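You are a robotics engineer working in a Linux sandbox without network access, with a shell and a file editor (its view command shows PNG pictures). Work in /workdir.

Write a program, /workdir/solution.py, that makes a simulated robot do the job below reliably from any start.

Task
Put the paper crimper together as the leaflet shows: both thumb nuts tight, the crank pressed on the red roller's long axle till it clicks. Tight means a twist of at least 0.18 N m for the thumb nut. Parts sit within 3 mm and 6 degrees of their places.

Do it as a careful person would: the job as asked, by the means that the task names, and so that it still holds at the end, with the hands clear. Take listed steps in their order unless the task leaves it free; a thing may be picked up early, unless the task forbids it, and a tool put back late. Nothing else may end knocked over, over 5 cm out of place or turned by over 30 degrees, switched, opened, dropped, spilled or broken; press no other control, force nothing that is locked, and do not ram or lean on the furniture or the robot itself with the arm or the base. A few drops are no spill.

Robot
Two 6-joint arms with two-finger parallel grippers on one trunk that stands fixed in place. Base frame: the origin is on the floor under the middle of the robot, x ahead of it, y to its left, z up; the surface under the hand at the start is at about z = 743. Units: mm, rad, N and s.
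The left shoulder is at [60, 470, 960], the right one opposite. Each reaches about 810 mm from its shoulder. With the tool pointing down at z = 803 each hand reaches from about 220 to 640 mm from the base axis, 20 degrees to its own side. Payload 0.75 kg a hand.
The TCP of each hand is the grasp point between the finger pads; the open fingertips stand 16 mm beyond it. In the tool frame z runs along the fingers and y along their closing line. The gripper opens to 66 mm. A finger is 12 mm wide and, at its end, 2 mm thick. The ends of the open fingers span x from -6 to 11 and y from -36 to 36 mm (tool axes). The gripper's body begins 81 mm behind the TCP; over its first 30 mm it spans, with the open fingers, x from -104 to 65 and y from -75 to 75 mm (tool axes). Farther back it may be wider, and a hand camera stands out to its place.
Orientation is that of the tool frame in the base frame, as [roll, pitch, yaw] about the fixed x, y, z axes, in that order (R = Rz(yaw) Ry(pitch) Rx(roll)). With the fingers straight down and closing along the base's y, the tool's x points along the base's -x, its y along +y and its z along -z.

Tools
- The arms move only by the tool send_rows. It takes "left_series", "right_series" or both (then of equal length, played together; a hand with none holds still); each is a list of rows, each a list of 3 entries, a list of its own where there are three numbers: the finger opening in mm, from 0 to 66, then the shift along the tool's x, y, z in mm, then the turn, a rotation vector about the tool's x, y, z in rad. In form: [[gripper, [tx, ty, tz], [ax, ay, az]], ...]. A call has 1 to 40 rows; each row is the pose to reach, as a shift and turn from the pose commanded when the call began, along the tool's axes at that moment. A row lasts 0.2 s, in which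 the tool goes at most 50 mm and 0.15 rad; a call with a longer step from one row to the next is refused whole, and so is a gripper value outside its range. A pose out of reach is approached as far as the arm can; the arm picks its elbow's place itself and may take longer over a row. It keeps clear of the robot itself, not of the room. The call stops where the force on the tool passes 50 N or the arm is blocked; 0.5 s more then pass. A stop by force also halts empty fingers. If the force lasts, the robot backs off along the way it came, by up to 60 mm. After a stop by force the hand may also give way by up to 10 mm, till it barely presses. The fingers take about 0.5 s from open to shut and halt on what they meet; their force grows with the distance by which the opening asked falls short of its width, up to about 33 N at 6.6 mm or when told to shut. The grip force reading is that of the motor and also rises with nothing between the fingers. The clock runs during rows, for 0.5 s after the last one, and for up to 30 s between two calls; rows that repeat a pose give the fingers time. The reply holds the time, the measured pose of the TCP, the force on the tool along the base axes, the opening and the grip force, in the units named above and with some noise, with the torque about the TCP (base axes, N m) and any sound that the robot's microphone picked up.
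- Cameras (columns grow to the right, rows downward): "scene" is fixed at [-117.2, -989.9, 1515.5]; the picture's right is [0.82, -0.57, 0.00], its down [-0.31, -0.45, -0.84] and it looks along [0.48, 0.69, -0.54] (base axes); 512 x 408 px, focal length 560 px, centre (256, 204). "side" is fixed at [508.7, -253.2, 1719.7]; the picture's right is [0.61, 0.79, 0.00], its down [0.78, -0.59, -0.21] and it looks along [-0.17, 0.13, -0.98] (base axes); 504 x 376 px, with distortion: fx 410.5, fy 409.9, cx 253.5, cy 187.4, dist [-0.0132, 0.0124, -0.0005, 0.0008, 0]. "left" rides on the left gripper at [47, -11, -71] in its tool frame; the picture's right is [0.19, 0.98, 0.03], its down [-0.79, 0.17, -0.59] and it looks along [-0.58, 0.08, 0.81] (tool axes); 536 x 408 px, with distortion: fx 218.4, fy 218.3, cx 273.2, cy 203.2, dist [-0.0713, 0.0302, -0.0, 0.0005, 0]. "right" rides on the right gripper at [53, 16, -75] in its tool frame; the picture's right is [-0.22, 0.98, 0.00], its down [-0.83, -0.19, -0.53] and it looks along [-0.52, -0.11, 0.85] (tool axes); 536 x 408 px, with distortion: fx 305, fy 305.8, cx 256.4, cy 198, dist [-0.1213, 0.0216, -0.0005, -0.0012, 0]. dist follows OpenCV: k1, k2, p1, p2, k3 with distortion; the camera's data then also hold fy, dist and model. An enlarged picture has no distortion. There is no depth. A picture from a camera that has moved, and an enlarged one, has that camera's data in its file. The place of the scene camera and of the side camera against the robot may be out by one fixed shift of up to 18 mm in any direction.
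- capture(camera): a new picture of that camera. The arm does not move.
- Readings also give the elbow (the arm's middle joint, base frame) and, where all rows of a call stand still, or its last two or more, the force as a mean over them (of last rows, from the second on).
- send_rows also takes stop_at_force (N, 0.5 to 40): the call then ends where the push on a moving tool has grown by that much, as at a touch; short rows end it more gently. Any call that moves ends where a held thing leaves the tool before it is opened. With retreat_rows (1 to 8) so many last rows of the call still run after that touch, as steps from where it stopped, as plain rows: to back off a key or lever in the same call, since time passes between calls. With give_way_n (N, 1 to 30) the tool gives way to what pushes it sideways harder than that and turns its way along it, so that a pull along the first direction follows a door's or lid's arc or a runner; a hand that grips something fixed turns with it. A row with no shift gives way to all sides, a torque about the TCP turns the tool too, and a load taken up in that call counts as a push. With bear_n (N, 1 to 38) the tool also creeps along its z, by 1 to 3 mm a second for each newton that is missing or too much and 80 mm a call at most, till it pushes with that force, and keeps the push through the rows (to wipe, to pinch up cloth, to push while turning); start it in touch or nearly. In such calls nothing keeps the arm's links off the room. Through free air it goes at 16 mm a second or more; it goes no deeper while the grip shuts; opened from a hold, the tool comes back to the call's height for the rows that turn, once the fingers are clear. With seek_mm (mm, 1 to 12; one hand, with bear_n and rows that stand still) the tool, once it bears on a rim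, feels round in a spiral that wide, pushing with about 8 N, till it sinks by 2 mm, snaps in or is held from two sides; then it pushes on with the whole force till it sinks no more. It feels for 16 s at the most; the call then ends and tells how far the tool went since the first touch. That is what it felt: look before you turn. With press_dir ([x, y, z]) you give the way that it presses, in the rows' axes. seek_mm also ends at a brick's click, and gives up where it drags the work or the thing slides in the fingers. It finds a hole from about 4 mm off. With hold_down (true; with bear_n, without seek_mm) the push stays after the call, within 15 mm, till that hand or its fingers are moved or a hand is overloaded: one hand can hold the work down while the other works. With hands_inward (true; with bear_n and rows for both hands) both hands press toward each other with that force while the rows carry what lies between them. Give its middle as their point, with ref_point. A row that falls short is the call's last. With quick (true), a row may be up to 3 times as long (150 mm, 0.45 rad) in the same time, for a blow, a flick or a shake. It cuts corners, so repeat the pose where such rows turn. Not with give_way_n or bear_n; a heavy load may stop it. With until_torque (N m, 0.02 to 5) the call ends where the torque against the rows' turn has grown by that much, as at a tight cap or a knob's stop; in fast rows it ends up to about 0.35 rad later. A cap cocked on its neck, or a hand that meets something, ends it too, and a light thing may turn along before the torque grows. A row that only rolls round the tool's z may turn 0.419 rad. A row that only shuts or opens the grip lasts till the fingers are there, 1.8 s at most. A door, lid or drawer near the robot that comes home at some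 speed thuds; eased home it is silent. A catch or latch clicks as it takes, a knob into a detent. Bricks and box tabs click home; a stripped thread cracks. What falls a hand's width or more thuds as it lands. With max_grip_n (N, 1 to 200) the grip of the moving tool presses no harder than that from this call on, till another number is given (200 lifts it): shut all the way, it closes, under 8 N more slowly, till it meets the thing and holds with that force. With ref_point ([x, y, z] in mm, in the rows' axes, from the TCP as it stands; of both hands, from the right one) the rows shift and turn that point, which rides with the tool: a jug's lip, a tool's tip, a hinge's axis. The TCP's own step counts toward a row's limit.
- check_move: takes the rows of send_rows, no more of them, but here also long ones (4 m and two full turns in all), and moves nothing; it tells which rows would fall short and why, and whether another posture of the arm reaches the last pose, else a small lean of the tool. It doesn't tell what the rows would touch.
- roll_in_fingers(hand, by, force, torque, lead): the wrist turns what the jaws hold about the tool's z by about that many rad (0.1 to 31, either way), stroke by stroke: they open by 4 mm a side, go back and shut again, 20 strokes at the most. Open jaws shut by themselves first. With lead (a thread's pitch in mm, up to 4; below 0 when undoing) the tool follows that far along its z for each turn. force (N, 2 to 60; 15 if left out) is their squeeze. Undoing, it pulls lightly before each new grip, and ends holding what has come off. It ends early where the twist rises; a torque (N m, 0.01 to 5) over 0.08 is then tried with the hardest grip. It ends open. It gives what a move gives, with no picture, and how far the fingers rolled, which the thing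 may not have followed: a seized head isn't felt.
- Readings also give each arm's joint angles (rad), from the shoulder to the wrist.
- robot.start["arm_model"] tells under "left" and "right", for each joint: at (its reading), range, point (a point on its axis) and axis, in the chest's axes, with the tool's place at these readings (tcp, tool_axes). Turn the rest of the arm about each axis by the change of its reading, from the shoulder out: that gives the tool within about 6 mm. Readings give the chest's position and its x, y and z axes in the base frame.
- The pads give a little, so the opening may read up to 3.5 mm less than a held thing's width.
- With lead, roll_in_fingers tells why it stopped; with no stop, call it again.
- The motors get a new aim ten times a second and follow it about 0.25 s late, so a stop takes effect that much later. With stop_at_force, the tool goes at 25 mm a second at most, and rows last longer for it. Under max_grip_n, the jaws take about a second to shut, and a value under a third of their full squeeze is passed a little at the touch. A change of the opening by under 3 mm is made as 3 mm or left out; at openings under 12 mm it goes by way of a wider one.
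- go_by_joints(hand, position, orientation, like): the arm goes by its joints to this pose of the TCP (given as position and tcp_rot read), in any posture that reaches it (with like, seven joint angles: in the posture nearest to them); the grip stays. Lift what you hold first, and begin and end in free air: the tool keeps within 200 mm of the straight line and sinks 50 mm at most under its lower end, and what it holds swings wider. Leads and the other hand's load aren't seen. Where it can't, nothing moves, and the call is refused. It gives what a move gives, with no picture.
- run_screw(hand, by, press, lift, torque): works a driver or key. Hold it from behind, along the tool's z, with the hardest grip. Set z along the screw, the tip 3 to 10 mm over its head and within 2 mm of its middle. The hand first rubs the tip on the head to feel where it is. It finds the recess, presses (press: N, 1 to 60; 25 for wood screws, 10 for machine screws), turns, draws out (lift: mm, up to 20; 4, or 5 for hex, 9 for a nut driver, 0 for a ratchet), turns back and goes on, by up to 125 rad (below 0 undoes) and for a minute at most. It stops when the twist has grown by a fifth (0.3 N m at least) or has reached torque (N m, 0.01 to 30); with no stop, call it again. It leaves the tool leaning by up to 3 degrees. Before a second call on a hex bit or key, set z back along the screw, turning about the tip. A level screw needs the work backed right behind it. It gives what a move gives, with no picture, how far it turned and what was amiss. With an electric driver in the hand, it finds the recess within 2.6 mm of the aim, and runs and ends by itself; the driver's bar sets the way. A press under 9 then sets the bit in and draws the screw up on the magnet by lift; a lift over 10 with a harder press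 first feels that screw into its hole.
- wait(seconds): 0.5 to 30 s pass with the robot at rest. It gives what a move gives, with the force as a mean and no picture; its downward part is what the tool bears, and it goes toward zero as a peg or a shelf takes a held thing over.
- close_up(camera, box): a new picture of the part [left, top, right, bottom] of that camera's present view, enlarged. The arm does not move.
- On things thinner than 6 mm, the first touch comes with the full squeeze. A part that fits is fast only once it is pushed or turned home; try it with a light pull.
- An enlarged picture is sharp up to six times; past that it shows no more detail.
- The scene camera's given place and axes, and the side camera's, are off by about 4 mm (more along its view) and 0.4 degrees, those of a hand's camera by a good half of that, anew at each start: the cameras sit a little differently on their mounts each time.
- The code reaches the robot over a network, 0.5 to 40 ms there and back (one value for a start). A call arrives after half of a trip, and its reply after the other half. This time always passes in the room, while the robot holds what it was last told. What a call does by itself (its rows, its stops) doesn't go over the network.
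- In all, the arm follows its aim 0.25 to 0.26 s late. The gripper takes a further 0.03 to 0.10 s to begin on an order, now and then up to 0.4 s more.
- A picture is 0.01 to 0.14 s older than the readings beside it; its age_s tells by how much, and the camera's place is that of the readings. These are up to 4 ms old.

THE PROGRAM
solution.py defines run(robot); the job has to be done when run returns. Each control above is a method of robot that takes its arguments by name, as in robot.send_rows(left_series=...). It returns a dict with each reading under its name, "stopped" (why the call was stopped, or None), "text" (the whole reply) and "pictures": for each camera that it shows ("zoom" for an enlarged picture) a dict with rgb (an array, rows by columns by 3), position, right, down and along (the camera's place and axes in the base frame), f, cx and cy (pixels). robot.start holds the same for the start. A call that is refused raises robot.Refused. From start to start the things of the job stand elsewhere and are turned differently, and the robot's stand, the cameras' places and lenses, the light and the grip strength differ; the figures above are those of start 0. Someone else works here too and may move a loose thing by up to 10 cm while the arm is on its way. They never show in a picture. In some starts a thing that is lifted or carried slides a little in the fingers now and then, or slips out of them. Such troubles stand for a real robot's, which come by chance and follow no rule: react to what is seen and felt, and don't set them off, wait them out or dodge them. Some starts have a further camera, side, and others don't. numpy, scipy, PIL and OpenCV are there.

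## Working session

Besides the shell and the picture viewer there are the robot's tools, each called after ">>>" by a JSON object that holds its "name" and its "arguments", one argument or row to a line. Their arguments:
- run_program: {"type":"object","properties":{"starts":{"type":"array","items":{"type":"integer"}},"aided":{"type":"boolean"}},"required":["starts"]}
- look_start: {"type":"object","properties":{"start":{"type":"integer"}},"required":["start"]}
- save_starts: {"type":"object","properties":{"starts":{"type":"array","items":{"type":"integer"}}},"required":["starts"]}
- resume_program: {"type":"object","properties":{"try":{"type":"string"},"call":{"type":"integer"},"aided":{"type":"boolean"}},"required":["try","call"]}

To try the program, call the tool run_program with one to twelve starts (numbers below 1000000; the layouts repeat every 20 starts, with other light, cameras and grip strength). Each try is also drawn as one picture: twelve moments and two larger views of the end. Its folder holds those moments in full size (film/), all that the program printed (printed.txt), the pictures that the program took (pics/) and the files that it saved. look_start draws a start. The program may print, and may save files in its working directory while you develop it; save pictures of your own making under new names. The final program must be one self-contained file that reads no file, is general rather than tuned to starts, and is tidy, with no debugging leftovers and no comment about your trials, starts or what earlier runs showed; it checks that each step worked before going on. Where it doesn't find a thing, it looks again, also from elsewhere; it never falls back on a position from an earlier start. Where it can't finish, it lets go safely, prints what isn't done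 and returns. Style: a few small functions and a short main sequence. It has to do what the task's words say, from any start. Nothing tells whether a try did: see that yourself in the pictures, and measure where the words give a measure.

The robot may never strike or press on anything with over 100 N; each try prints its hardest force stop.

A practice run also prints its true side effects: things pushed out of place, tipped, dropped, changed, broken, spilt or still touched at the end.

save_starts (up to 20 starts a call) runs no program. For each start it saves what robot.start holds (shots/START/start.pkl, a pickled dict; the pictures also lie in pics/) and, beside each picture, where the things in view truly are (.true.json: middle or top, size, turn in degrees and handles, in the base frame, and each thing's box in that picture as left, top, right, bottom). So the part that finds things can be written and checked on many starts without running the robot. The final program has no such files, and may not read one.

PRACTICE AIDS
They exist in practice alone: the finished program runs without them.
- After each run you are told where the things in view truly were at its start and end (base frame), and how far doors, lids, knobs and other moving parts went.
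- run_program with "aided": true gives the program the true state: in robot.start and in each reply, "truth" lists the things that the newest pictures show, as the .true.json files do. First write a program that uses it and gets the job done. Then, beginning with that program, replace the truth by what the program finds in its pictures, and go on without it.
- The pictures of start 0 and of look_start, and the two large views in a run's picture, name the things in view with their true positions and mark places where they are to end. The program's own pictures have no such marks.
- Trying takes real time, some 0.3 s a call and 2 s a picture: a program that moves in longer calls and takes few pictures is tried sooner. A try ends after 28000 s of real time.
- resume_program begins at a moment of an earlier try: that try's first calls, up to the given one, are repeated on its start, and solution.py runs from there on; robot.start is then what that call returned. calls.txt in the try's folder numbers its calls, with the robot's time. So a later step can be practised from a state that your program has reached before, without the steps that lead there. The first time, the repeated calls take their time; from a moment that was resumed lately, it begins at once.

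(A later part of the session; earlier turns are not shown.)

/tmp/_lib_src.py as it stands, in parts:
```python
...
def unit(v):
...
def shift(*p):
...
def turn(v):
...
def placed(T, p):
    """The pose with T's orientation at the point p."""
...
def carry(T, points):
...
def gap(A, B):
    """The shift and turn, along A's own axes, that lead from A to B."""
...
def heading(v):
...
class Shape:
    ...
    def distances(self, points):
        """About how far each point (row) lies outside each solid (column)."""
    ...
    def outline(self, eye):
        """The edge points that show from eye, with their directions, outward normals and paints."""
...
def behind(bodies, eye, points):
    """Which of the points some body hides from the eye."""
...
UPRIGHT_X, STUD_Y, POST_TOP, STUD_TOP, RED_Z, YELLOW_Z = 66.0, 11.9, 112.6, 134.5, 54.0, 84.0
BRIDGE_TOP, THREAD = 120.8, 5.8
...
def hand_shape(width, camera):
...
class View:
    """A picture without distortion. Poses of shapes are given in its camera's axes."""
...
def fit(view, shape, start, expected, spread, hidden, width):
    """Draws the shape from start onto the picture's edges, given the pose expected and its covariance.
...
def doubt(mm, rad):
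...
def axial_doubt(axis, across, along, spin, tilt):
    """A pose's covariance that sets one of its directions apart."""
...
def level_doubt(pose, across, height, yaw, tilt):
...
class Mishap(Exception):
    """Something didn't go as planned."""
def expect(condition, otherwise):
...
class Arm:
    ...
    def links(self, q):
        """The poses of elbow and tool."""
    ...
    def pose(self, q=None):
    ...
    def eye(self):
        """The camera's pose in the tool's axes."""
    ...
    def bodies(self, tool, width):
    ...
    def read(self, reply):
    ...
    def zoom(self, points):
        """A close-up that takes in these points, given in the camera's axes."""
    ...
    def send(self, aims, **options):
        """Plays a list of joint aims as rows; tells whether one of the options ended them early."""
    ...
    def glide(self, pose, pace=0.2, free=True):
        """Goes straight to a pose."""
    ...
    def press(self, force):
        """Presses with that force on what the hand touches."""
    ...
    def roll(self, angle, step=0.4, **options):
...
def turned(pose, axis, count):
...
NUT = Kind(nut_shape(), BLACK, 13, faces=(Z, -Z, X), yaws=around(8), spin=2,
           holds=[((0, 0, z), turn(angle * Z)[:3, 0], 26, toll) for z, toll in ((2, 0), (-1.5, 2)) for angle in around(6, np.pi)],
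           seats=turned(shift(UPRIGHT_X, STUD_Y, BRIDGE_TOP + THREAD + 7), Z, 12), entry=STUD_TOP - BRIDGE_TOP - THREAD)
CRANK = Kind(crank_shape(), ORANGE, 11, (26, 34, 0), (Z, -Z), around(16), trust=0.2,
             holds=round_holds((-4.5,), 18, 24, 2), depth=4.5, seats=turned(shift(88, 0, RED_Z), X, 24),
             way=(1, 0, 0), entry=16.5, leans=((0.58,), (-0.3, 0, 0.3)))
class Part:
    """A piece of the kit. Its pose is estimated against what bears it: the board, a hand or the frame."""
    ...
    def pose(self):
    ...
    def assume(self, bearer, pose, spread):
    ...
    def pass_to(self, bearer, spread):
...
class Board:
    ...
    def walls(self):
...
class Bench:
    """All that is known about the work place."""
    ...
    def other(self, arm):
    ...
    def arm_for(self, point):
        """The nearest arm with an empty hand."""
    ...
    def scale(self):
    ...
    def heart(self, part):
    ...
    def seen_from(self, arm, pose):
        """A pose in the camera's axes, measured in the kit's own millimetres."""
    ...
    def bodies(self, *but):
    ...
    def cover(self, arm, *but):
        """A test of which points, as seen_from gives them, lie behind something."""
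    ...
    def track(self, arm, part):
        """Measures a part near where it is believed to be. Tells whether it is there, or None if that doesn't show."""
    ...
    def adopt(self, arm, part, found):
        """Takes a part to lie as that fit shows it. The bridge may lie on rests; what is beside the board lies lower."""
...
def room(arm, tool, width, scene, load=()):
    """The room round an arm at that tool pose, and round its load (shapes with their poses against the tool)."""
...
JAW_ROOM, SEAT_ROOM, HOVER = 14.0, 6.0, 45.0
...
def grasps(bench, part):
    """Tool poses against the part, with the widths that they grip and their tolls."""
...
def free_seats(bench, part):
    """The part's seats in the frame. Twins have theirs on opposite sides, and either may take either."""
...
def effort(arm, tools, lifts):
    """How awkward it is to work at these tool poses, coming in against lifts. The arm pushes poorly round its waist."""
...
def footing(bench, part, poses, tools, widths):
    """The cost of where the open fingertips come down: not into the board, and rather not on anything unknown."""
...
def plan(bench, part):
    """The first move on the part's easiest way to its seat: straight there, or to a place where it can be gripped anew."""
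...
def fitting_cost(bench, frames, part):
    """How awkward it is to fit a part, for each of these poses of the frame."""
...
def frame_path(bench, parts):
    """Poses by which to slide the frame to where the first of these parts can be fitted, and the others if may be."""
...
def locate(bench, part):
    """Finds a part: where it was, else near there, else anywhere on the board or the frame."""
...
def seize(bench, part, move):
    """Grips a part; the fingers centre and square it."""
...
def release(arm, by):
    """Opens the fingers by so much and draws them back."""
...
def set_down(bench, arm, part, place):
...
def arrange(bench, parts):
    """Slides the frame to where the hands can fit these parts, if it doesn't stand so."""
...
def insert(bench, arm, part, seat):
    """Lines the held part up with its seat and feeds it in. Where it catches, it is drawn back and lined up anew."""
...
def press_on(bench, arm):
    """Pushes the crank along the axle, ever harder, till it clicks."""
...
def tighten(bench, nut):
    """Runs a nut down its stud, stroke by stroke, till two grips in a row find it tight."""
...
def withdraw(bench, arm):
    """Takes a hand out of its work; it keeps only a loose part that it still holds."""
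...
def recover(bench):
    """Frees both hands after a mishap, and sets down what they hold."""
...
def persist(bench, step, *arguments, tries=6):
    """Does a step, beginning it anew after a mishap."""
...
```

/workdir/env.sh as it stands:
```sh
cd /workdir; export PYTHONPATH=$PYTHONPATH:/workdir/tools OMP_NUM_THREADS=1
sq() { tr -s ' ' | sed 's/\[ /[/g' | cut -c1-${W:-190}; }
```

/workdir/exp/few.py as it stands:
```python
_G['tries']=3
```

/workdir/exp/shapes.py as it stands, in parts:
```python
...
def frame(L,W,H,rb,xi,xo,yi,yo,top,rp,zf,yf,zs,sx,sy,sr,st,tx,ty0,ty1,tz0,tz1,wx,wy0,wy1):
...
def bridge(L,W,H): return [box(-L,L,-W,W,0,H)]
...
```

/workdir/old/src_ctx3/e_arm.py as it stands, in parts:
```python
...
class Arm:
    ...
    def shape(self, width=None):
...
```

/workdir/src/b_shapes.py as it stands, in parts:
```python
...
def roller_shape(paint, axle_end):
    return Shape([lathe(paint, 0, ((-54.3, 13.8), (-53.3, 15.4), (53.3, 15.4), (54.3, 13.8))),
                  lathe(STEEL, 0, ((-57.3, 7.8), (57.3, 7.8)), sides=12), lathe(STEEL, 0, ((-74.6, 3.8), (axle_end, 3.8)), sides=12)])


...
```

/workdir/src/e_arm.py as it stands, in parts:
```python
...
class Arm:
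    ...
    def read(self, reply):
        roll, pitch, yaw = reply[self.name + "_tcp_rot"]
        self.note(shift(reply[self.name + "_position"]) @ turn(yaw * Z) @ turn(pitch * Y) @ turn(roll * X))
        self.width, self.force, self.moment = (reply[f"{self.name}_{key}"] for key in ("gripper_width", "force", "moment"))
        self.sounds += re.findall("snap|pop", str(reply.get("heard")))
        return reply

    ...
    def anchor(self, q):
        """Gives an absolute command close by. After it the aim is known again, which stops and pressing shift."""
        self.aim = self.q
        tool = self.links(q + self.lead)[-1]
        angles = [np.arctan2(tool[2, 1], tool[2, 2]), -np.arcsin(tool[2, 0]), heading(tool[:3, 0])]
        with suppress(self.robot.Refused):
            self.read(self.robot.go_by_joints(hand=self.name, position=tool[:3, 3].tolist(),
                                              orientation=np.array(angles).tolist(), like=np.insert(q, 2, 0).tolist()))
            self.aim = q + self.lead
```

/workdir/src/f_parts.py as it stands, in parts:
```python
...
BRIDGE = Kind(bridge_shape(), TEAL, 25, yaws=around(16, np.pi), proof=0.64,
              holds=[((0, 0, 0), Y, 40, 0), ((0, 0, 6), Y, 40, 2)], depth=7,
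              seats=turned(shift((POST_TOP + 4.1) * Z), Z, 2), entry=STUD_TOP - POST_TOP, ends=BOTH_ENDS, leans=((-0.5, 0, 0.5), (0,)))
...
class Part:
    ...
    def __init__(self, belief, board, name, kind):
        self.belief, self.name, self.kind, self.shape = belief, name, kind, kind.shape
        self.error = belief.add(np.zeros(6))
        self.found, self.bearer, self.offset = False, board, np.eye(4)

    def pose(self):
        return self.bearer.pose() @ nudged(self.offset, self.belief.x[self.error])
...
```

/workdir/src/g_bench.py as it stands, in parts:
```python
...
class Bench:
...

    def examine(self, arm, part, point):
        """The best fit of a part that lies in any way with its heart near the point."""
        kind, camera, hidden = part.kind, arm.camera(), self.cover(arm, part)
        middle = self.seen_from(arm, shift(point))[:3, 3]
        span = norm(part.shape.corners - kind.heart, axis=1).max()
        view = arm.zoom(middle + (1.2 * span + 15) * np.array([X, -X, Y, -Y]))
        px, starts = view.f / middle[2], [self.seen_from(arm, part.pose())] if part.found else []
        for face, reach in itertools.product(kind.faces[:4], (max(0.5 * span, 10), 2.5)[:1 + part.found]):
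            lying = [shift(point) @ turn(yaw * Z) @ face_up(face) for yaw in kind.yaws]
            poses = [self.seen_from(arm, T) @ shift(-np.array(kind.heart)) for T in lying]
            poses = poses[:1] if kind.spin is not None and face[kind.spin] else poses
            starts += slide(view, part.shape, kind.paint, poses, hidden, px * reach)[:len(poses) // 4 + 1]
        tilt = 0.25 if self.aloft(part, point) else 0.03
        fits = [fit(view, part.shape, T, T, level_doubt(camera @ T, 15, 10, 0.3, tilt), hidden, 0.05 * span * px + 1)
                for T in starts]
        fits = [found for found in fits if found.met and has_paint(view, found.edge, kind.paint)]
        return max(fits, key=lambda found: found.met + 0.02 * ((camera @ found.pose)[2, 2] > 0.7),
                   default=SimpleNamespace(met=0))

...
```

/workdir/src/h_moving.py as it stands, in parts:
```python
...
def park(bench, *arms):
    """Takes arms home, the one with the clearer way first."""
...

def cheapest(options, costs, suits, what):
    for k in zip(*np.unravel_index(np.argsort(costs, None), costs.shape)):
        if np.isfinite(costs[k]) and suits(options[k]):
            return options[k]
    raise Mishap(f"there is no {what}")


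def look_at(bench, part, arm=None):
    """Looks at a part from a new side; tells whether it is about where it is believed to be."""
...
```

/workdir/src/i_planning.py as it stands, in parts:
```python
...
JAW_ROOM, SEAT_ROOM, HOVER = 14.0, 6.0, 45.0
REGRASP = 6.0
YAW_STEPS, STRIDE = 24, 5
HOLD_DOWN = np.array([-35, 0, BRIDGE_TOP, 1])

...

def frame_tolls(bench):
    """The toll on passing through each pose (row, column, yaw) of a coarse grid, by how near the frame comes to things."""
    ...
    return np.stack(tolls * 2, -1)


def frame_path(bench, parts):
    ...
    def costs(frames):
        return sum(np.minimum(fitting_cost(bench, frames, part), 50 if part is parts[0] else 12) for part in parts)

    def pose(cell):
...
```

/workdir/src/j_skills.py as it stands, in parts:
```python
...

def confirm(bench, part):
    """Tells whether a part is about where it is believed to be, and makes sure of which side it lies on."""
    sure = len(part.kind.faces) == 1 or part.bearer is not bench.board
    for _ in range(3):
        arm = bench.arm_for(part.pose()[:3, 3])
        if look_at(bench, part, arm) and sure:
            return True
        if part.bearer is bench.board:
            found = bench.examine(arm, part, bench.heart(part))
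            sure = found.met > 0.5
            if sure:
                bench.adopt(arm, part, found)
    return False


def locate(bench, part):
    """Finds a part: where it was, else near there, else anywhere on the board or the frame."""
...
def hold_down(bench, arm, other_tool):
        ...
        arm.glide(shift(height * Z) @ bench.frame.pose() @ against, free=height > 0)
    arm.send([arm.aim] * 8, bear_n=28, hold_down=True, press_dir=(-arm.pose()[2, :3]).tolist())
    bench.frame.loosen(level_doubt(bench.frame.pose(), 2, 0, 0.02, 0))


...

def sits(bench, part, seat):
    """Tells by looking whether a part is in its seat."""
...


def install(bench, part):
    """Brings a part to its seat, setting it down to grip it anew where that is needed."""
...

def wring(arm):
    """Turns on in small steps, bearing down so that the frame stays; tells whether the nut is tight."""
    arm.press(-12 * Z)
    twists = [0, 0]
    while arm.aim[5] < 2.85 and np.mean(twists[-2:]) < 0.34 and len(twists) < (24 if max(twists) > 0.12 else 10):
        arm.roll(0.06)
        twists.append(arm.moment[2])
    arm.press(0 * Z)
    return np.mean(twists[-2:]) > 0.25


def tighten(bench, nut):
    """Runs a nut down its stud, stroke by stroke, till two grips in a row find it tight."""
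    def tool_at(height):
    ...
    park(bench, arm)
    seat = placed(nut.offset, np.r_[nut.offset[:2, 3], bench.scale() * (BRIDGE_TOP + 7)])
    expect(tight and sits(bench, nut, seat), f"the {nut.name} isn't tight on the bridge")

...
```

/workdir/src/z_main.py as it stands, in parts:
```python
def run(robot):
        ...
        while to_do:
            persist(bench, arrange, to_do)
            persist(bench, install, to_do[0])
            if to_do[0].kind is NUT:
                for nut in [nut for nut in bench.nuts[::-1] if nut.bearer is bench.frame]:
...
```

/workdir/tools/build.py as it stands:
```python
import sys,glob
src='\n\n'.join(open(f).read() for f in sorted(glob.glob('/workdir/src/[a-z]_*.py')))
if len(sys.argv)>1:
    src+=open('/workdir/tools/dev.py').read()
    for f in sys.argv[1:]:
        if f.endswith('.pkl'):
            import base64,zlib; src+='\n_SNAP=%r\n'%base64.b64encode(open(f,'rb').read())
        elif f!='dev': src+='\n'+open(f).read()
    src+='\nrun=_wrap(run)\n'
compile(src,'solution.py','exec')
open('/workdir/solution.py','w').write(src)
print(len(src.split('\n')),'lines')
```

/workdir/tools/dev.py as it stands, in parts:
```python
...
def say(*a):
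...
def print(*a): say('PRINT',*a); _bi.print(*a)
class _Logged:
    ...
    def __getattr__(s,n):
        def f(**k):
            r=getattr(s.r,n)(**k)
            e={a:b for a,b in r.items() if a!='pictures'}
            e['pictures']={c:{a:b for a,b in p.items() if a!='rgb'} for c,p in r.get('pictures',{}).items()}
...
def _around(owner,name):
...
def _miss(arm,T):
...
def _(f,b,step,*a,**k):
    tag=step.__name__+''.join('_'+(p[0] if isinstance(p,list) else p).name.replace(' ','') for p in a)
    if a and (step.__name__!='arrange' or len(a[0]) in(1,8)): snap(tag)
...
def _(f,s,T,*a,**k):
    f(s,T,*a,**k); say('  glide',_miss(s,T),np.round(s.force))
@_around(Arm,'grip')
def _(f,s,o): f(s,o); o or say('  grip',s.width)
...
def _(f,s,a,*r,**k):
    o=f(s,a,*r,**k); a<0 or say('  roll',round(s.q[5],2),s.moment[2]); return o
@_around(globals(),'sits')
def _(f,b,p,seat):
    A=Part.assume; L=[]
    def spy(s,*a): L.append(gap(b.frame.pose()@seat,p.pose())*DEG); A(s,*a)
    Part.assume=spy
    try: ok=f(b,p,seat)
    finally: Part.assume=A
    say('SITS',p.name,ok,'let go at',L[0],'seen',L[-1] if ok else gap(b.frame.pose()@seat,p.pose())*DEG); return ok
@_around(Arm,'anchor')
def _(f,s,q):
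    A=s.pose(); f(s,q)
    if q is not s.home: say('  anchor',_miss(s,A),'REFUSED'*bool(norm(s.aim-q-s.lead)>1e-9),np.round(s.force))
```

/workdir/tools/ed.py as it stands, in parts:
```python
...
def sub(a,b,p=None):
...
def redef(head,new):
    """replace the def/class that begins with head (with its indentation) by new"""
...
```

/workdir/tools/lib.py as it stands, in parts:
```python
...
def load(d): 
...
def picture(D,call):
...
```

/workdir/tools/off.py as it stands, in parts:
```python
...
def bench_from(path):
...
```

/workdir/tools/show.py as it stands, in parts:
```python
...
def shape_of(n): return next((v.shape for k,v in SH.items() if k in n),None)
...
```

```bash
. /workdir/env.sh; cat > exp/t26.py <<'E'
from lib import *
from show import shape_of
def telling(view,shape,T,hidden):
    def plain(points):
        return hidden(points) | (shape.distances(carry(turn(np.pi*Z)@inv(T),points)).min(1)<1)
    return fit(view,shape,T,T,doubt(0.5,0.004),plain,view.f/T[2,3]).met
for d in sorted(glob.glob('runs/02[01]_*')):
    D=load(d)
    for name in('red roller','frame'):
        o=[]
        for f in [f for f in D['fits'] if f['used'] and f['name']==name and f['shown']>0.6][:9]:
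            view=View(picture(D,f['call'])); sh=shape_of(name)
            def hidden(p):
                return behind([(shape_of(n) if isinstance(n,str) else hand_shape(n,(0,0,-300,0,0,0)),inv(T)) for n,T in f['bodies']],np.zeros(3),p)
            o.append('%2.0f/%2.0f'%tuple(100*telling(view,sh,T,hidden) for T in turned(f['pose'],Z,2)))
        print(d[-3:],name[:3],' '.join(o))
E
python exp/t26.py
```

```text
120 red 67/10  0/ 0  0/ 1  0/ 2  0/ 9 87/ 0  0/13 75/ 0  0/ 0
120 fra 79/ 8 76/ 6 80/ 6 75/ 4 85/ 2 78/ 3 81/10 85/ 4 79/12
122 red 66/ 2  0/ 0  0/ 1  0/ 3 71/11  0/ 6 74/ 0
122 fra 87/ 2 81/11 87/ 3 76/ 7 88/ 5 87/ 4 84/ 3 84/ 3 77/ 2
123 red 77/ 2 64/ 0  0/14  0/13  0/ 1 50/ 0  0/ 4 71/ 0 81/ 0
123 fra 90/45 77/37 87/ 5 87/ 4 86/ 6 86/ 5 87/ 7 86/ 6 87/21
126 red 
126 fra 83/ 8 80/ 4 71/ 5 83/ 8 83/ 9 80/ 5 84/ 4 78/ 4 81/36
121 red 43/ 4 44/ 0  0/13  0/20  0/ 5  0/ 0  0/ 4  0/ 0
121 fra 88/ 7 89/ 2 87/35 73/ 5 88/ 5 79/ 7 80/ 5 87/ 6 89/ 8
124 red 80/ 6  0/ 0 78/ 0 70/ 0 79/ 0 78/ 0 77/ 0 66/ 0
124 fra 85/ 5 86/ 6 84/ 6 81/ 4 89/17 84/27 85/ 6 88/10 85/ 7
125 red  0/ 0 53/ 0  0/ 2  0/ 6 62/21 63/15 67/15  0/ 4
125 fra 88/ 6 75/10 84/ 3 76/ 3 87/ 6 87/ 3 88/ 7 85/ 6 86/15
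126 red  0/ 9  0/ 0  0/ 3  0/ 3  0/33 75/ 0  0/18 78/ 0 76/ 0
126 fra 84/ 7 82/ 3 73/ 4 81/ 7 84/11 79/ 4 87/ 4 86/ 8 76/31
130 red 63/ 0  0/ 0  0/ 4  0/ 5  0/18  0/21  0/25  0/20  0/ 0
130 fra 88/11 81/ 9 88/ 6 87/ 4 83/27 84/10 67/ 6 81/14 83/25
131 red  0/73  2/ 0  0/72  0/71  0/ 0  3/ 0
131 fra 86/ 8 77/ 5 89/ 4 82/ 4 75/20 90/ 3 86/11 85/ 6 89/10
```

```bash
. /workdir/env.sh; tools/ev 21 130 | cut -c1-150 | grep -v "MISSED" | head -24;  tools/ev 21 125 | cut -c1-150 | grep -A22 "PLAN crank" | grep -v "MISSED" | head; tools/lg 21 124 505 525 | cut -c1-70 | tr '\n' ';'; echo;  tools/lg 21 131 117 135 | cut -c1-70 | tr '\n' ';'
```

```text
[80] SLIDE [537 -105] -34 to [425 -25] 120 12
[108] SLID [425 -27] 121
[117] PLAN red roller left [438.7 179.6 758.4] lean [-1.3 -9.8] [9.9 41.7] seat [434 -21]
[167] PLAN yellow roller left [526.6 166.7 757.8] lean [2.6 19.3] [19.5 -0] seat [435 -23]
[176] TEXT  4 (left hand): the held thing left the tool*
[177] PRINT Trouble: the left arm stopped:  4 (left hand): the held thing left the tool; the commanded pose is now the measured one
[184] TEXT left hand out of reach, approached as far as the arm can: row 13 (row 13: joint 4 at its end (1 is at the shoulder); short by 10.0 mm and 0
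[185] PRINT Trouble: the left arm stopped: out of reach
[200] PLAN yellow roller left [527.1 166.7 757.4] lean [2.6 19.4] [19.5 -0] seat [435 -23]
[248] PLAN first block right [376.7 -83.4 753.8] lean [-1.9 9.8] [0 9.9] seat [459 -82]
[296] PLAN second block right [487.9 -376.3 753.7] lean [-11.4 -15.8] [0 19.5] seat [415 37]
[343] PLAN bridge right [545.4 -285.4 749.9] up [0 0.1 1] lean [8.8 -1.9] [-9.9 0] seat [437 -23]
[392] PLAN first nut right [326.1 -367.2 748.4] lean [2.9 -9.5] [0 9.9] seat [469 -78]
[535] PRINT Trouble: no hand can take the part to its seat
[549] PRINT Trouble: no hand can take the part to its seat
[563] PLAN second nut right [577.6 -30.5 748.4] lean [-2 -43.6] [0 43.7] seat [408 26]
[741] PLAN crank left [657.2 154.3 750.4] lean [-20.6 19.7] [28.5 -0] seat [413 48]
[772] TEXT : [0.3, -0.9, 0.1]|heard: snap| 2 (left hand): it sank and bears again, or is held from two sides*
[793] SITS crank False let go at [-1 -1.4 -1.4 0.9 -0.5 0.4] seen [-0.4 -17.6 -12.7 -38.9 4.6 -2]
[793] PRINT Trouble: the crank isn't in its seat
[994] PRINT Trouble: not found: crank
[1106] PRINT Trouble: not found: crank
[1106] PRINT Not fitted: crank
[654] PLAN crank left [609.6 86.3 756.1] lean [-28.4 -1.2] [0 28.5] place [475 250]
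[678] PLAN crank left [475.9 249.6 756.3] lean [0.1 -19.5] [19.5 -0] seat [392 19]
[687] TEXT  4 (left hand): the held thing left the tool*
[688] PRINT Trouble: the left arm stopped:  4 (left hand): the held thing left the tool; the commanded pose is now the measured one
[708] PLAN crank left [466.6 251.7 756] lean [3.7 -19.1] [19.5 -0] seat [392 19]
[710] PRINT Trouble: the crank isn't where it was
[738] PLAN crank left [538.4 184.3 756.3] lean [0 -0] [0 0] place [462 225]
[761] PLAN crank left [462 225.2 756.2] lean [9.8 -16.9] [19.5 -0] seat [392 19]
[795] TEXT : [8.3, -7.5, 0.3]|heard: snap| 2 (left hand): it sank and bears again, or is held from two sides*
[814] SITS crank False let go at [-8.4 -8.4 0.1 -0.2 0.2 0.8] seen [-8.4 -8.4 0.1 -0.2 0.2 0.8]
[507] saw nut met 0.84 shown 1.00 chi 1 off [-1.6 1.3 -0.6 -0. 0.8 -0.;[508] glide [-0.5 -0.2 0. -0.1 0.1 -0.4] [-5. 9. -2.];[509] grip 23.5;[511] roll -2.38 0.4;[512] roll -2.3 0.11;[513] roll -2.24 0.21;[514] roll -2.19 0.32;[515] roll -2.14 0.33;[516] roll -2.08 0.34;[517] roll -1.98 -0.05;[518] roll -1.92 0.06;[519] roll -1.87 0.1;[520] roll -1.81 0.11;[521] roll -1.75 0.11;[522] roll -1.7 0.16;[523] roll -1.62 -0.06;[524] roll -1.58 0.24;[525] TEXT stopped in row 1 (left hand): the held thing left the tool*;
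[117] glide [-0.8 0.3 -1.7 -0.1 -0. 0.1] [-9. 6. 2.];[118] glide [-0. 1. -0.4 -0.1 0.1 0.] [-11. 8. -0.];[119] grip 35.5;[120] glide [-3.1 -8.2 0. -0.4 0.3 0.7] [16. -13. -4.];[121] glide [-6.3 -9.5 -0.2 -0.3 0.4 -0.7] [15. -13. -5.];[122] glide [-8.2 -8.8 -0.2 -0.3 0.1 -1.] [12. -13. -2.];[123] glide [-5.1 -9.2 -0.2 -0. -0. -1.6] [9. -11. -4.];[124] glide [1.4 4.3 -0.9 0.4 -0.6 -1.9] [9. -9. -5.];[125] glide [5.6 8.5 -0.9 0.4 -0.3 -0.4] [9. -6. -5.];[126] glide [4.4 7.1 -1.2 0.2 0.1 0.9] [8. -7. -6.];[127] glide [2.5 3.4 -0.9 0. 0. 0.4] [10. -9. -9.];[128] glide [-0.1 4.2 -1. 0.2 0.2 0.9] [-8. 8. 0.];[129] glide [-4.4 -4.4 -0.8 0.1 0. -1.] [-7. 6. -1.];[130] glide [-0.1 -2. -0.1 -0.1 -0.1 -0.5] [-5. 6. -1.];[131] glide [8.3 8.7 -0. -0.2 -0.3 1.9] [-4. 7. -2.];[132] glide [11.1 9.2 -0. -0.2 -0.7 3.] [10. -8. -5.];[133] glide [5.4 1.5 1.4 -0.9 -0.3 2.3] [8. -6. -2.];[134] glide [-2.6 -2.1 1.7 0.2 0.4 -1.8] [-1. 7. -0.];[135] TEXT stopped in row 2 (left hand): the held thing left the tool*;
```

```bash
. /workdir/env.sh; tools/lg 21 125 783 803 | cut -c1-110; python - <<'E'
from off import *
b=bench_from('runs/021_start130/snap_install_secondnut.pkl'); p=b.nuts[1]
print(b.frame.pose()[:3,3],np.degrees(heading(b.frame.pose()[:3,0])),p.pose()[:3,3],b.board.far_edge[:3,3],b.right.lengths)
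tools,widths,tolls=grasps(b,p); scene=b.bodies(p,*b.arms)+b.board.walls()
ft=footing(b,p,p.pose()[None],tools,widths)[0]
for arm in b.arms:
    e=effort(arm,p.pose()@tools,HOVER*Z)+ft+tolls
    for k in np.argsort(e)[:7]:
        T=p.pose()@tools[k]
        if np.isfinite(e[k]): print(arm.name,round(e[k],1),round(ft[k],1),-57*T[:2,2],[round(min(room(arm,T@shift(-d*Z),39,[s]) for d in(0,45))) for s in scene])
E
```

```text
[783] glide [0.2 0.1 -2.1 -0.1 0.3 -0.1] [1. 1. 3.]
[784] glide [1.2 0.7 4.2 0.2 0.2 -0.2] [-2. -3. 10.]
[786] saw frame met 0.75 shown 0.29 chi 20 off [4.9 -6.9 -0.8 0.1 0.1 0.6]
[787] saw crank met 0.81 shown 0.14 chi 0 off [-0.4 -0.4 2.1 0.6 -0.5 -0.5]
[788] glide [0.5 0.8 0.3 0.1 -0.2 -0.1] [-5. 5. 1.]
[789] glide [-0.8 -1.4 -0.5 0.1 0.2 0.1] [-5. 6. 1.]
[790] glide [0.3 -0. -1.1 -0.1 0.1 0.1] [6. -7. -3.]
[791] glide [0.2 1.5 -1.9 0.2 0.1 0.] [4. -4. -5.]
[792] glide [-0. -0.5 0.7 0. 0. -0.] [4. -2. -4.]
[793] glide [-0.1 0.3 1.2 -0.2 -0. 0.1] [-4. 6. 2.]
[794] glide [0.4 2.4 0.6 0. 0. 0.1] [-6. 5. 1.]
[795] TEXT the left tool went since the first touch: [8.3, -7.5, 0.3]|heard: snap|stopped in row 2 (left hand)
[795] anchor [0. 0. 0. 0. 0. 0.] REFUSED [-2. 2. 2.]
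[797] glide [1.9 -1.3 5.3 -0.4 -0.3 0.2] [5. -4. -5.]
[798] glide [2.8 -3. 9.3 -1. -1. 0.3] [7. -8. -3.]
[799] glide [2.5 -1.8 6.1 -0.9 -0.6 0.2] [6. -7. -3.]
[800] anchor [4.5 -4.3 0.9 0.1 -0.1 -0.6] [-4. -6. -0.]
[801] grip 0.0
[802] glide [0.7 -0.2 -2.6 -0.1 0.3 -0.4] [1. 1. -4.]
[439.09 -30.81 741.8 ] 107.77217702013421 [577.66 -30.37 748.44] [654.34 -80.76   0.  ] [305.88 300.01 199.73]
left 3.7 0.0 [-17.35  40.07] [0, 20, 20, 20, 20, 20, 20, 20, 20, 20]
left 4.1 0.8 [-29.42  21.84] [-1, 9, 2, -9, 20, 20, 15, 20, 20, 20]
left 4.4 0.7 [-17.35  40.07] [0, 20, 20, 20, 20, 20, 20, 20, 20, 20]
right 2.2 0.5 [-16.98 -22.89] [8, 18, 10, -3, 20, 15, 20, -1, 20, 20]
right 2.3 0.0 [-26.15 -11.33] [-23, -10, -25, -17, 20, -25, 20, -18, 20, 20]
right 2.3 0.5 [-26.15 -11.33] [-7, 6, -6, -4, 20, 3, 20, 2, 20, 20]
right 2.4 0.0 [-16.98 -22.89] [2, 16, 7, -6, 20, 12, 20, -4, 20, 20]
right 2.6 0.1 [-33.62 -14.56] [-23, -22, -25, -25, 20, -18, 20, -30, 20, 20]
right 2.9 0.8 [-33.62 -14.56] [-18, -4, -8, -16, 20, -1, 20, -26, 20, 20]
right 3.0 0.1 [-21.83 -29.42] [-11, 6, -5, -12, 20, -11, 20, -8, 20, 20]
```

```bash
. /workdir/env.sh; python - <<'E'
from ed import *
sub("like=np.insert(q, 2, 0).tolist()","like=list(self.posture)")
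sub('''        self.width, self.force, self.moment = (reply[f"{self.name}_{key}"] for key in ("gripper_width", "force", "moment"))
''','''        self.width, self.posture = reply[self.name + "_gripper_width"], reply[self.name + "_joint angles"]
        self.twist = -self.links(self.q)[-1][:3, 2] @ reply[self.name + "_moment"]
''')
sub("np.round(s.force))\n@_around(Arm,'grip')","np.round(_G['last'][s.name+'_force']))\n@_around(Arm,'grip')",'/workdir/tools/dev.py')
sub("np.round(s.force)","np.round(_G['last'].get(s.name+'_force',0))",'/workdir/tools/dev.py')
sub("s.moment[2]","round(s.twist,2)",'/workdir/tools/dev.py')
sub("            r=getattr(s.r,n)(**k)\n","            try: r=getattr(s.r,n)(**k)\n            except s.Refused as x: say('TEXT refused',n,str(x)[:200]); raise\n",'/workdir/tools/dev.py')
sub("((-74.6, 3.8), (axle_end, 3.8)), sides=12)])","((-74.6, 3.8), (axle_end, 3.8)), sides=12)], 1.8)")
sub('''    def examine(self''','''    def rate(self, arm, part, poses, telling=lambda points: True):
        """How well the picture shows the part at each of these poses, going by the telling points of its outline."""
        seen, hidden = [self.seen_from(arm, T) for T in poses], self.cover(arm, part)
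        view = arm.zoom(np.vstack([carry(T, 1.1 * part.shape.corners) for T in seen]))
        return [fit(view, part.shape, T, T, doubt(1.5, 0.02), lambda p: hidden(p) >= telling(carry(inv(T), p)),
                    1.5 * view.f / T[2, 3]).met for T in seen]

    def orient(self, arm, part):
        """Finds out which way round a part lies that looks nearly the same after half a turn; tells whether that showed."""
        poses = turned(part.pose(), Z, 2)
        kept, reverse = self.rate(arm, part, poses, lambda points: part.shape.distances(points * (-1, -1, 1)).min(1) > 1)
        if reverse > kept + 0.3:
            part.assume(part.bearer, poses[1], level_doubt(poses[1], 3, 0.5, 0.03, 0.003))
        return abs(kept - reverse) > 0.3 and max(kept, reverse) > 0.4

    def examine(self''')
sub('''    def rate(self, arm, part, poses, telling=lambda points: True):
        """How well the picture shows the part at each of these poses, going by the telling points of its outline."""''','''    def rate(self, arm, part, poses, left_out=lambda points: False):
        """How well the picture shows the part at each of these poses; some of its points may be left out."""''')
sub("hidden(p) >= telling(carry(inv(T), p))","hidden(p) | left_out(carry(inv(T), p))")
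sub("(-1, -1, 1)).min(1) > 1)","(-1, -1, 1)).min(1) < 1)")
redef("def confirm(",'''
def confirm(bench, part):
    """Tells whether a part is about where it is believed to be, and makes sure of which way up and round it lies."""
    loose, examined = part.bearer is bench.board, False
    for _ in range(4):
        arm = bench.arm_for(part.pose()[:3, 3])
        if look_at(bench, part, arm) and (examined or len(part.kind.faces) == 1 or not loose):
            if part not in (bench.frame, bench.red) or bench.orient(arm, part):
                return True
        elif loose:
            found = bench.examine(arm, part, bench.heart(part))
            examined = found.met > 0.5
            if examined:
                bench.adopt(arm, part, found)
    return False
''')
redef("def sits(",'''
def sits(bench, part, lower=0):
    """Tells by looking whether a part that was let go in the frame is in its seat, or that much lower."""
    frame, let_go = bench.frame, inv(bench.frame.pose()) @ part.pose()
    arm, seats = bench.arm_for(part.pose()[:3, 3]), shift(-lower * Z) @ free_seats(bench, part)
    seat = min(seats, key=lambda seat: norm(gap(seat, let_go) / TOLERANCE))
    for look in range(4):
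        part.assume(frame, frame.pose() @ (seat if look < 2 or part is bench.crank else let_go), doubt(2, 0.04))
        seen = look_at(bench, part, arm)
        bench.track(arm, frame)
        if part is bench.crank:  # It swings down under its own weight.
            seat = seats[np.argmax(bench.rate(arm, part, frame.pose() @ seats))]
            part.assume(frame, frame.pose() @ seat, axial_doubt(X, 2, 2, 0.15, 0.04))
            seen = bench.track(arm, part)
            seat = seat @ turn(gap(frame.pose() @ seat, part.pose())[3] * X)
        if seen and norm(gap(frame.pose() @ seat, part.pose()) / TOLERANCE) < 1:
            part.assume(frame, frame.pose() @ seat, doubt(0.4, 0.005))
            return part is not bench.crank or bench.sounds[-1:] == ["snap"]
    return False
''')
sub("REGRASP = 6.0\n","REGRASP = 6.0\nTOLERANCE = (4, 4, 4, 0.1, 0.1, 0.1)\n")
redef("def install(",'''
def carry_out(bench, part, move):
    """Takes a part up and puts it in its seat, or at a place where it can be gripped anew."""
    arm, kind = move.arm, part.kind
    lift = HOVER * Z if part.bearer is bench.board else bench.frame.pose()[:3, :3] @ kind.way * (kind.entry + 20)
    seize(bench, part, move)
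    arm.glide(shift(lift) @ arm.pose(), 0.4)
    if move.seat is None:
        return set_down(bench, arm, part, move.place)
    insert(bench, arm, part, move.seat)
    if kind is CRANK:
        press_on(bench, arm)
    part.pass_to(bench.frame, doubt(2, 0.04))
    release(arm, SEAT_ROOM)
    if kind is CRANK:
        withdraw(bench, bench.other(arm))
    park(bench, *bench.arms)


def install(bench, parts):
    """Brings the first of these parts to its seat."""
    part = parts[0]
    for _ in range(6):
        if part.found and part.bearer is bench.frame and sits(bench, part):
            return
        arrange(bench, parts)
        locate(bench, part)
        try:
            move = plan(bench, part)
        except Mishap:
            part.berth += 30
            raise
        carry_out(bench, part, move)
    raise Mishap(f"the {part.name} isn't in its seat")
''')
sub("        self.found, self.bearer, self.offset = False, board, np.eye(4)\n","        self.found, self.bearer, self.offset = False, board, np.eye(4)\n        self.berth = 70.0  # The hand that fetches it wants the frame this far off.\n")
sub('''            persist(bench, arrange, to_do)
            persist(bench, install, to_do[0])
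''','''            persist(bench, install, to_do)
''')
sub('''def frame_tolls(''','''def blocking_cost(bench, frames, part):
    """How much the frame would be in the way of the hand that fetches a part; toward far things a hand has to lean."""
    place = part.pose()[:3, 3]
    inward = (bench.arm_for(place).shoulder - place) * (1, 1, 0)
    lean = np.clip(norm(inward) - 560, 0, 130)
    hand = inv(frames) @ np.r_[place + 0.6 * lean * unit(inward), 1]
    apart = np.hypot(np.maximum(abs(hand[:, 0]) - UPRIGHT_X, 0), hand[:, 1])
    return (np.maximum(part.berth + 0.3 * lean - apart, 0) / 20) ** 2 * (part.bearer is bench.board)


def frame_tolls(''')
sub('''        return sum(np.minimum(fitting_cost(bench, frames, part), 50 if part is parts[0] else 12) for part in parts)
''','''        each = [fitting_cost(bench, frames, part) + blocking_cost(bench, frames, part) for part in parts]
        return np.minimum(each[0], 50) + sum(np.minimum(cost, 12) for cost in each[1:])
''')
sub("holds=[((0, 0, 0), Y, 40, 0), ((0, 0, 6), Y, 40, 2)], depth=7,","""holds=[((0, 0, z), turn(tilt * X + yaw * Z)[:3, 1], 40 + 18 * abs(yaw), z / 4 + 9 * abs(tilt) + 14 * abs(yaw))
                     for z in (0, 3, 6) for tilt in (0, -0.15, 0.15, -0.27, 0.27) for yaw in (0, -0.45, 0.45)], depth=7,""")
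redef("def wring(",'''
def wring(arm):
    """Turns on in small steps, bearing down so that the frame stays; tells whether the nut is tight."""
    arm.press(-12 * Z)
    last = most = 0
    for step in range(20):
        if arm.aim[5] > 2.85 or most > 0.31 or step > 8 and most < 0.1:
            break
        arm.roll(0.06)
        last, most = arm.twist, max(most, (last + arm.twist) / 2)
    arm.press(0 * Z)
    return most > 0.25
''')
sub("    arm.send([arm.aim] * 8, bear_n=28, hold_down=True, press_dir=(-arm.pose()[2, :3]).tolist())\n","    arm.press(-28 * Z)\n")
redef("def cheapest(",open('/workdir/src/h_moving.py').read().split('def cheapest(')[1].split('\n\n\n')[0].join(['def cheapest(','']))
D='/workdir/tools/dev.py'
s=open(D).read(); a=s.index("@_around(globals(),'sits')"); b=s.index("@_around(Arm,'anchor')")
s=s[:a]+'''@_around(globals(),'sits')
def _(f,b,p,*r):
    A=Part.assume; L=[]
    def spy(s,*a): L.append(inv(b.frame.pose())@p.pose()); A(s,*a)
    Part.assume=spy
    try: ok=f(b,p,*r)
    finally: Part.assume=A
    say('SITS',p.name,ok,'let go at',gap(p.offset,L[0])*DEG,'seen',gap(p.offset,L[-1] if ok else inv(b.frame.pose())@p.pose())*DEG); return ok
@_around(Bench,'rate')
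def _(f,s,arm,p,*a):
    r=f(s,arm,p,*a); say(' rate',p.name,(100*np.array(r)).astype(int)); return r
@_around(Arm,'press')
def _(f,s,F):
    A=s.pose(); f(s,F)
    if norm(F)>15: say('  press',_miss(s,A),np.round(_G['last'][s.name+'_force']))
'''+s[b:]
open(D,'w').write(s)
sub('''    seat = placed(nut.offset, np.r_[nut.offset[:2, 3], bench.scale() * (BRIDGE_TOP + 7)])
    expect(tight and sits(bench, nut, seat),''','''    expect(tight and sits(bench, nut, bench.scale() * THREAD),''')
E
python - <<'E'
from off import *
b=bench_from('runs/021_start121/snap_install_bridge.pkl'); t=time.time(); m=plan(b,b.bridge); print(m.arm.name,m.width,m.rough,-57*(b.bridge.pose()@m.grasp)[:2,2],m.seat is None,m.grasp[:3,3],time.time()-t)
b=bench_from('runs/021_start130/snap_install_secondnut.pkl'); p=frame_path(b,[b.nuts[1],b.crank]); print(len(p),p and (p[-1][:2,3],np.degrees(heading(p[-1][:3,0]))))
for s in (121,124,125,126,130,131):
    b=bench_from(f'runs/021_start{s}/snap_arrange_redroller.pkl'); t=time.time(); p=frame_path(b,[b.red,b.yellow,*b.blocks,b.bridge,*b.nuts,b.crank]); print(s,b.frame.pose()[:2,3],len(p),p and (p[-1][:2,3],np.degrees(heading(p[-1][:3,0]))),round(time.time()-t))
E
```

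```text
right 37.228256561682564 False [-12.75  -8.77] False [ 2.5   2.4  14.26] 0.5750210285186768
0 []
121 [375.89  32.28] 6 (array([387.5, -25. ]), 119.99999999999999) 1
124 [427.14   4.96] 7 (array([362.5, -25. ]), 119.99999999999999) 1
125 [ 444.93 -104.15] 4 (array([400. , -62.5]), 105.0) 2
126 [ 437.08 -113.33] 9 (array([325., -75.]), 105.0) 1
130 [ 536.87 -104.84] 12 (array([437.5, -25. ]), 105.0) 1
131 [541.33  -7.15] 20 (array([362.5, -37.5]), 119.99999999999999) 1
```

```bash
. /workdir/env.sh; python - <<'E'
from ed import *
sub("part.berth + 0.3 * lean","part.berth + 0.55 * lean")
sub("def sits(bench, part, lower=0):","def sits(bench, part, sunk=(0,)):")
sub("is in its seat, or that much lower.","is in its seat; a nut may have sunk from there.")
sub("    arm, seats = bench.arm_for(part.pose()[:3, 3]), shift(-lower * Z) @ free_seats(bench, part)\n","    arm = bench.arm_for(part.pose()[:3, 3])\n    seats = np.vstack([shift(-bench.scale() * depth * Z) @ free_seats(bench, part) for depth in sunk])\n")
sub("sits(bench, nut, bench.scale() * THREAD)","sits(bench, nut, [THREAD])")
sub('''    part = parts[0]
    for _ in range(6):
        if part.found and part.bearer is bench.frame and sits(bench, part):''','''    part = parts[0]
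    for _ in range(6):
        if part.found and part.bearer is bench.frame and sits(bench, part, np.linspace(0, THREAD * (part.kind is NUT), 3)):''')
open('/workdir/src/z_main.py','w').write('''def fit_next(bench, parts):
    """Fits the first of these parts. A nut is tightened, and then the other one is gone over once more."""
    install(bench, parts)
    for nut in bench.nuts[::-1]:
        if parts[0].kind is NUT and nut.bearer is bench.frame:
            tighten(bench, nut)


def run(robot):
    bench = Bench(robot)
    to_do = [bench.red, bench.yellow, *bench.blocks, bench.bridge, *bench.nuts, bench.crank]
    try:
        persist(bench, survey, tries=2)
        while to_do:
            persist(bench, fit_next, to_do)
            to_do.pop(0)
    except Mishap:
        print("Not fitted: " + ", ".join(part.name for part in to_do))
        with suppress(Mishap, robot.Refused):
            recover(bench)
    with suppress(Mishap, robot.Refused):
        park(bench, *bench.arms)
''')
sub("    tag=step.__name__+''.join(","    tag='at'+''.join(",'/workdir/tools/dev.py')
E
echo "_G['tries']=4" > exp/few.py; python tools/build.py exp/few.py
```

```text
1828 lines
```

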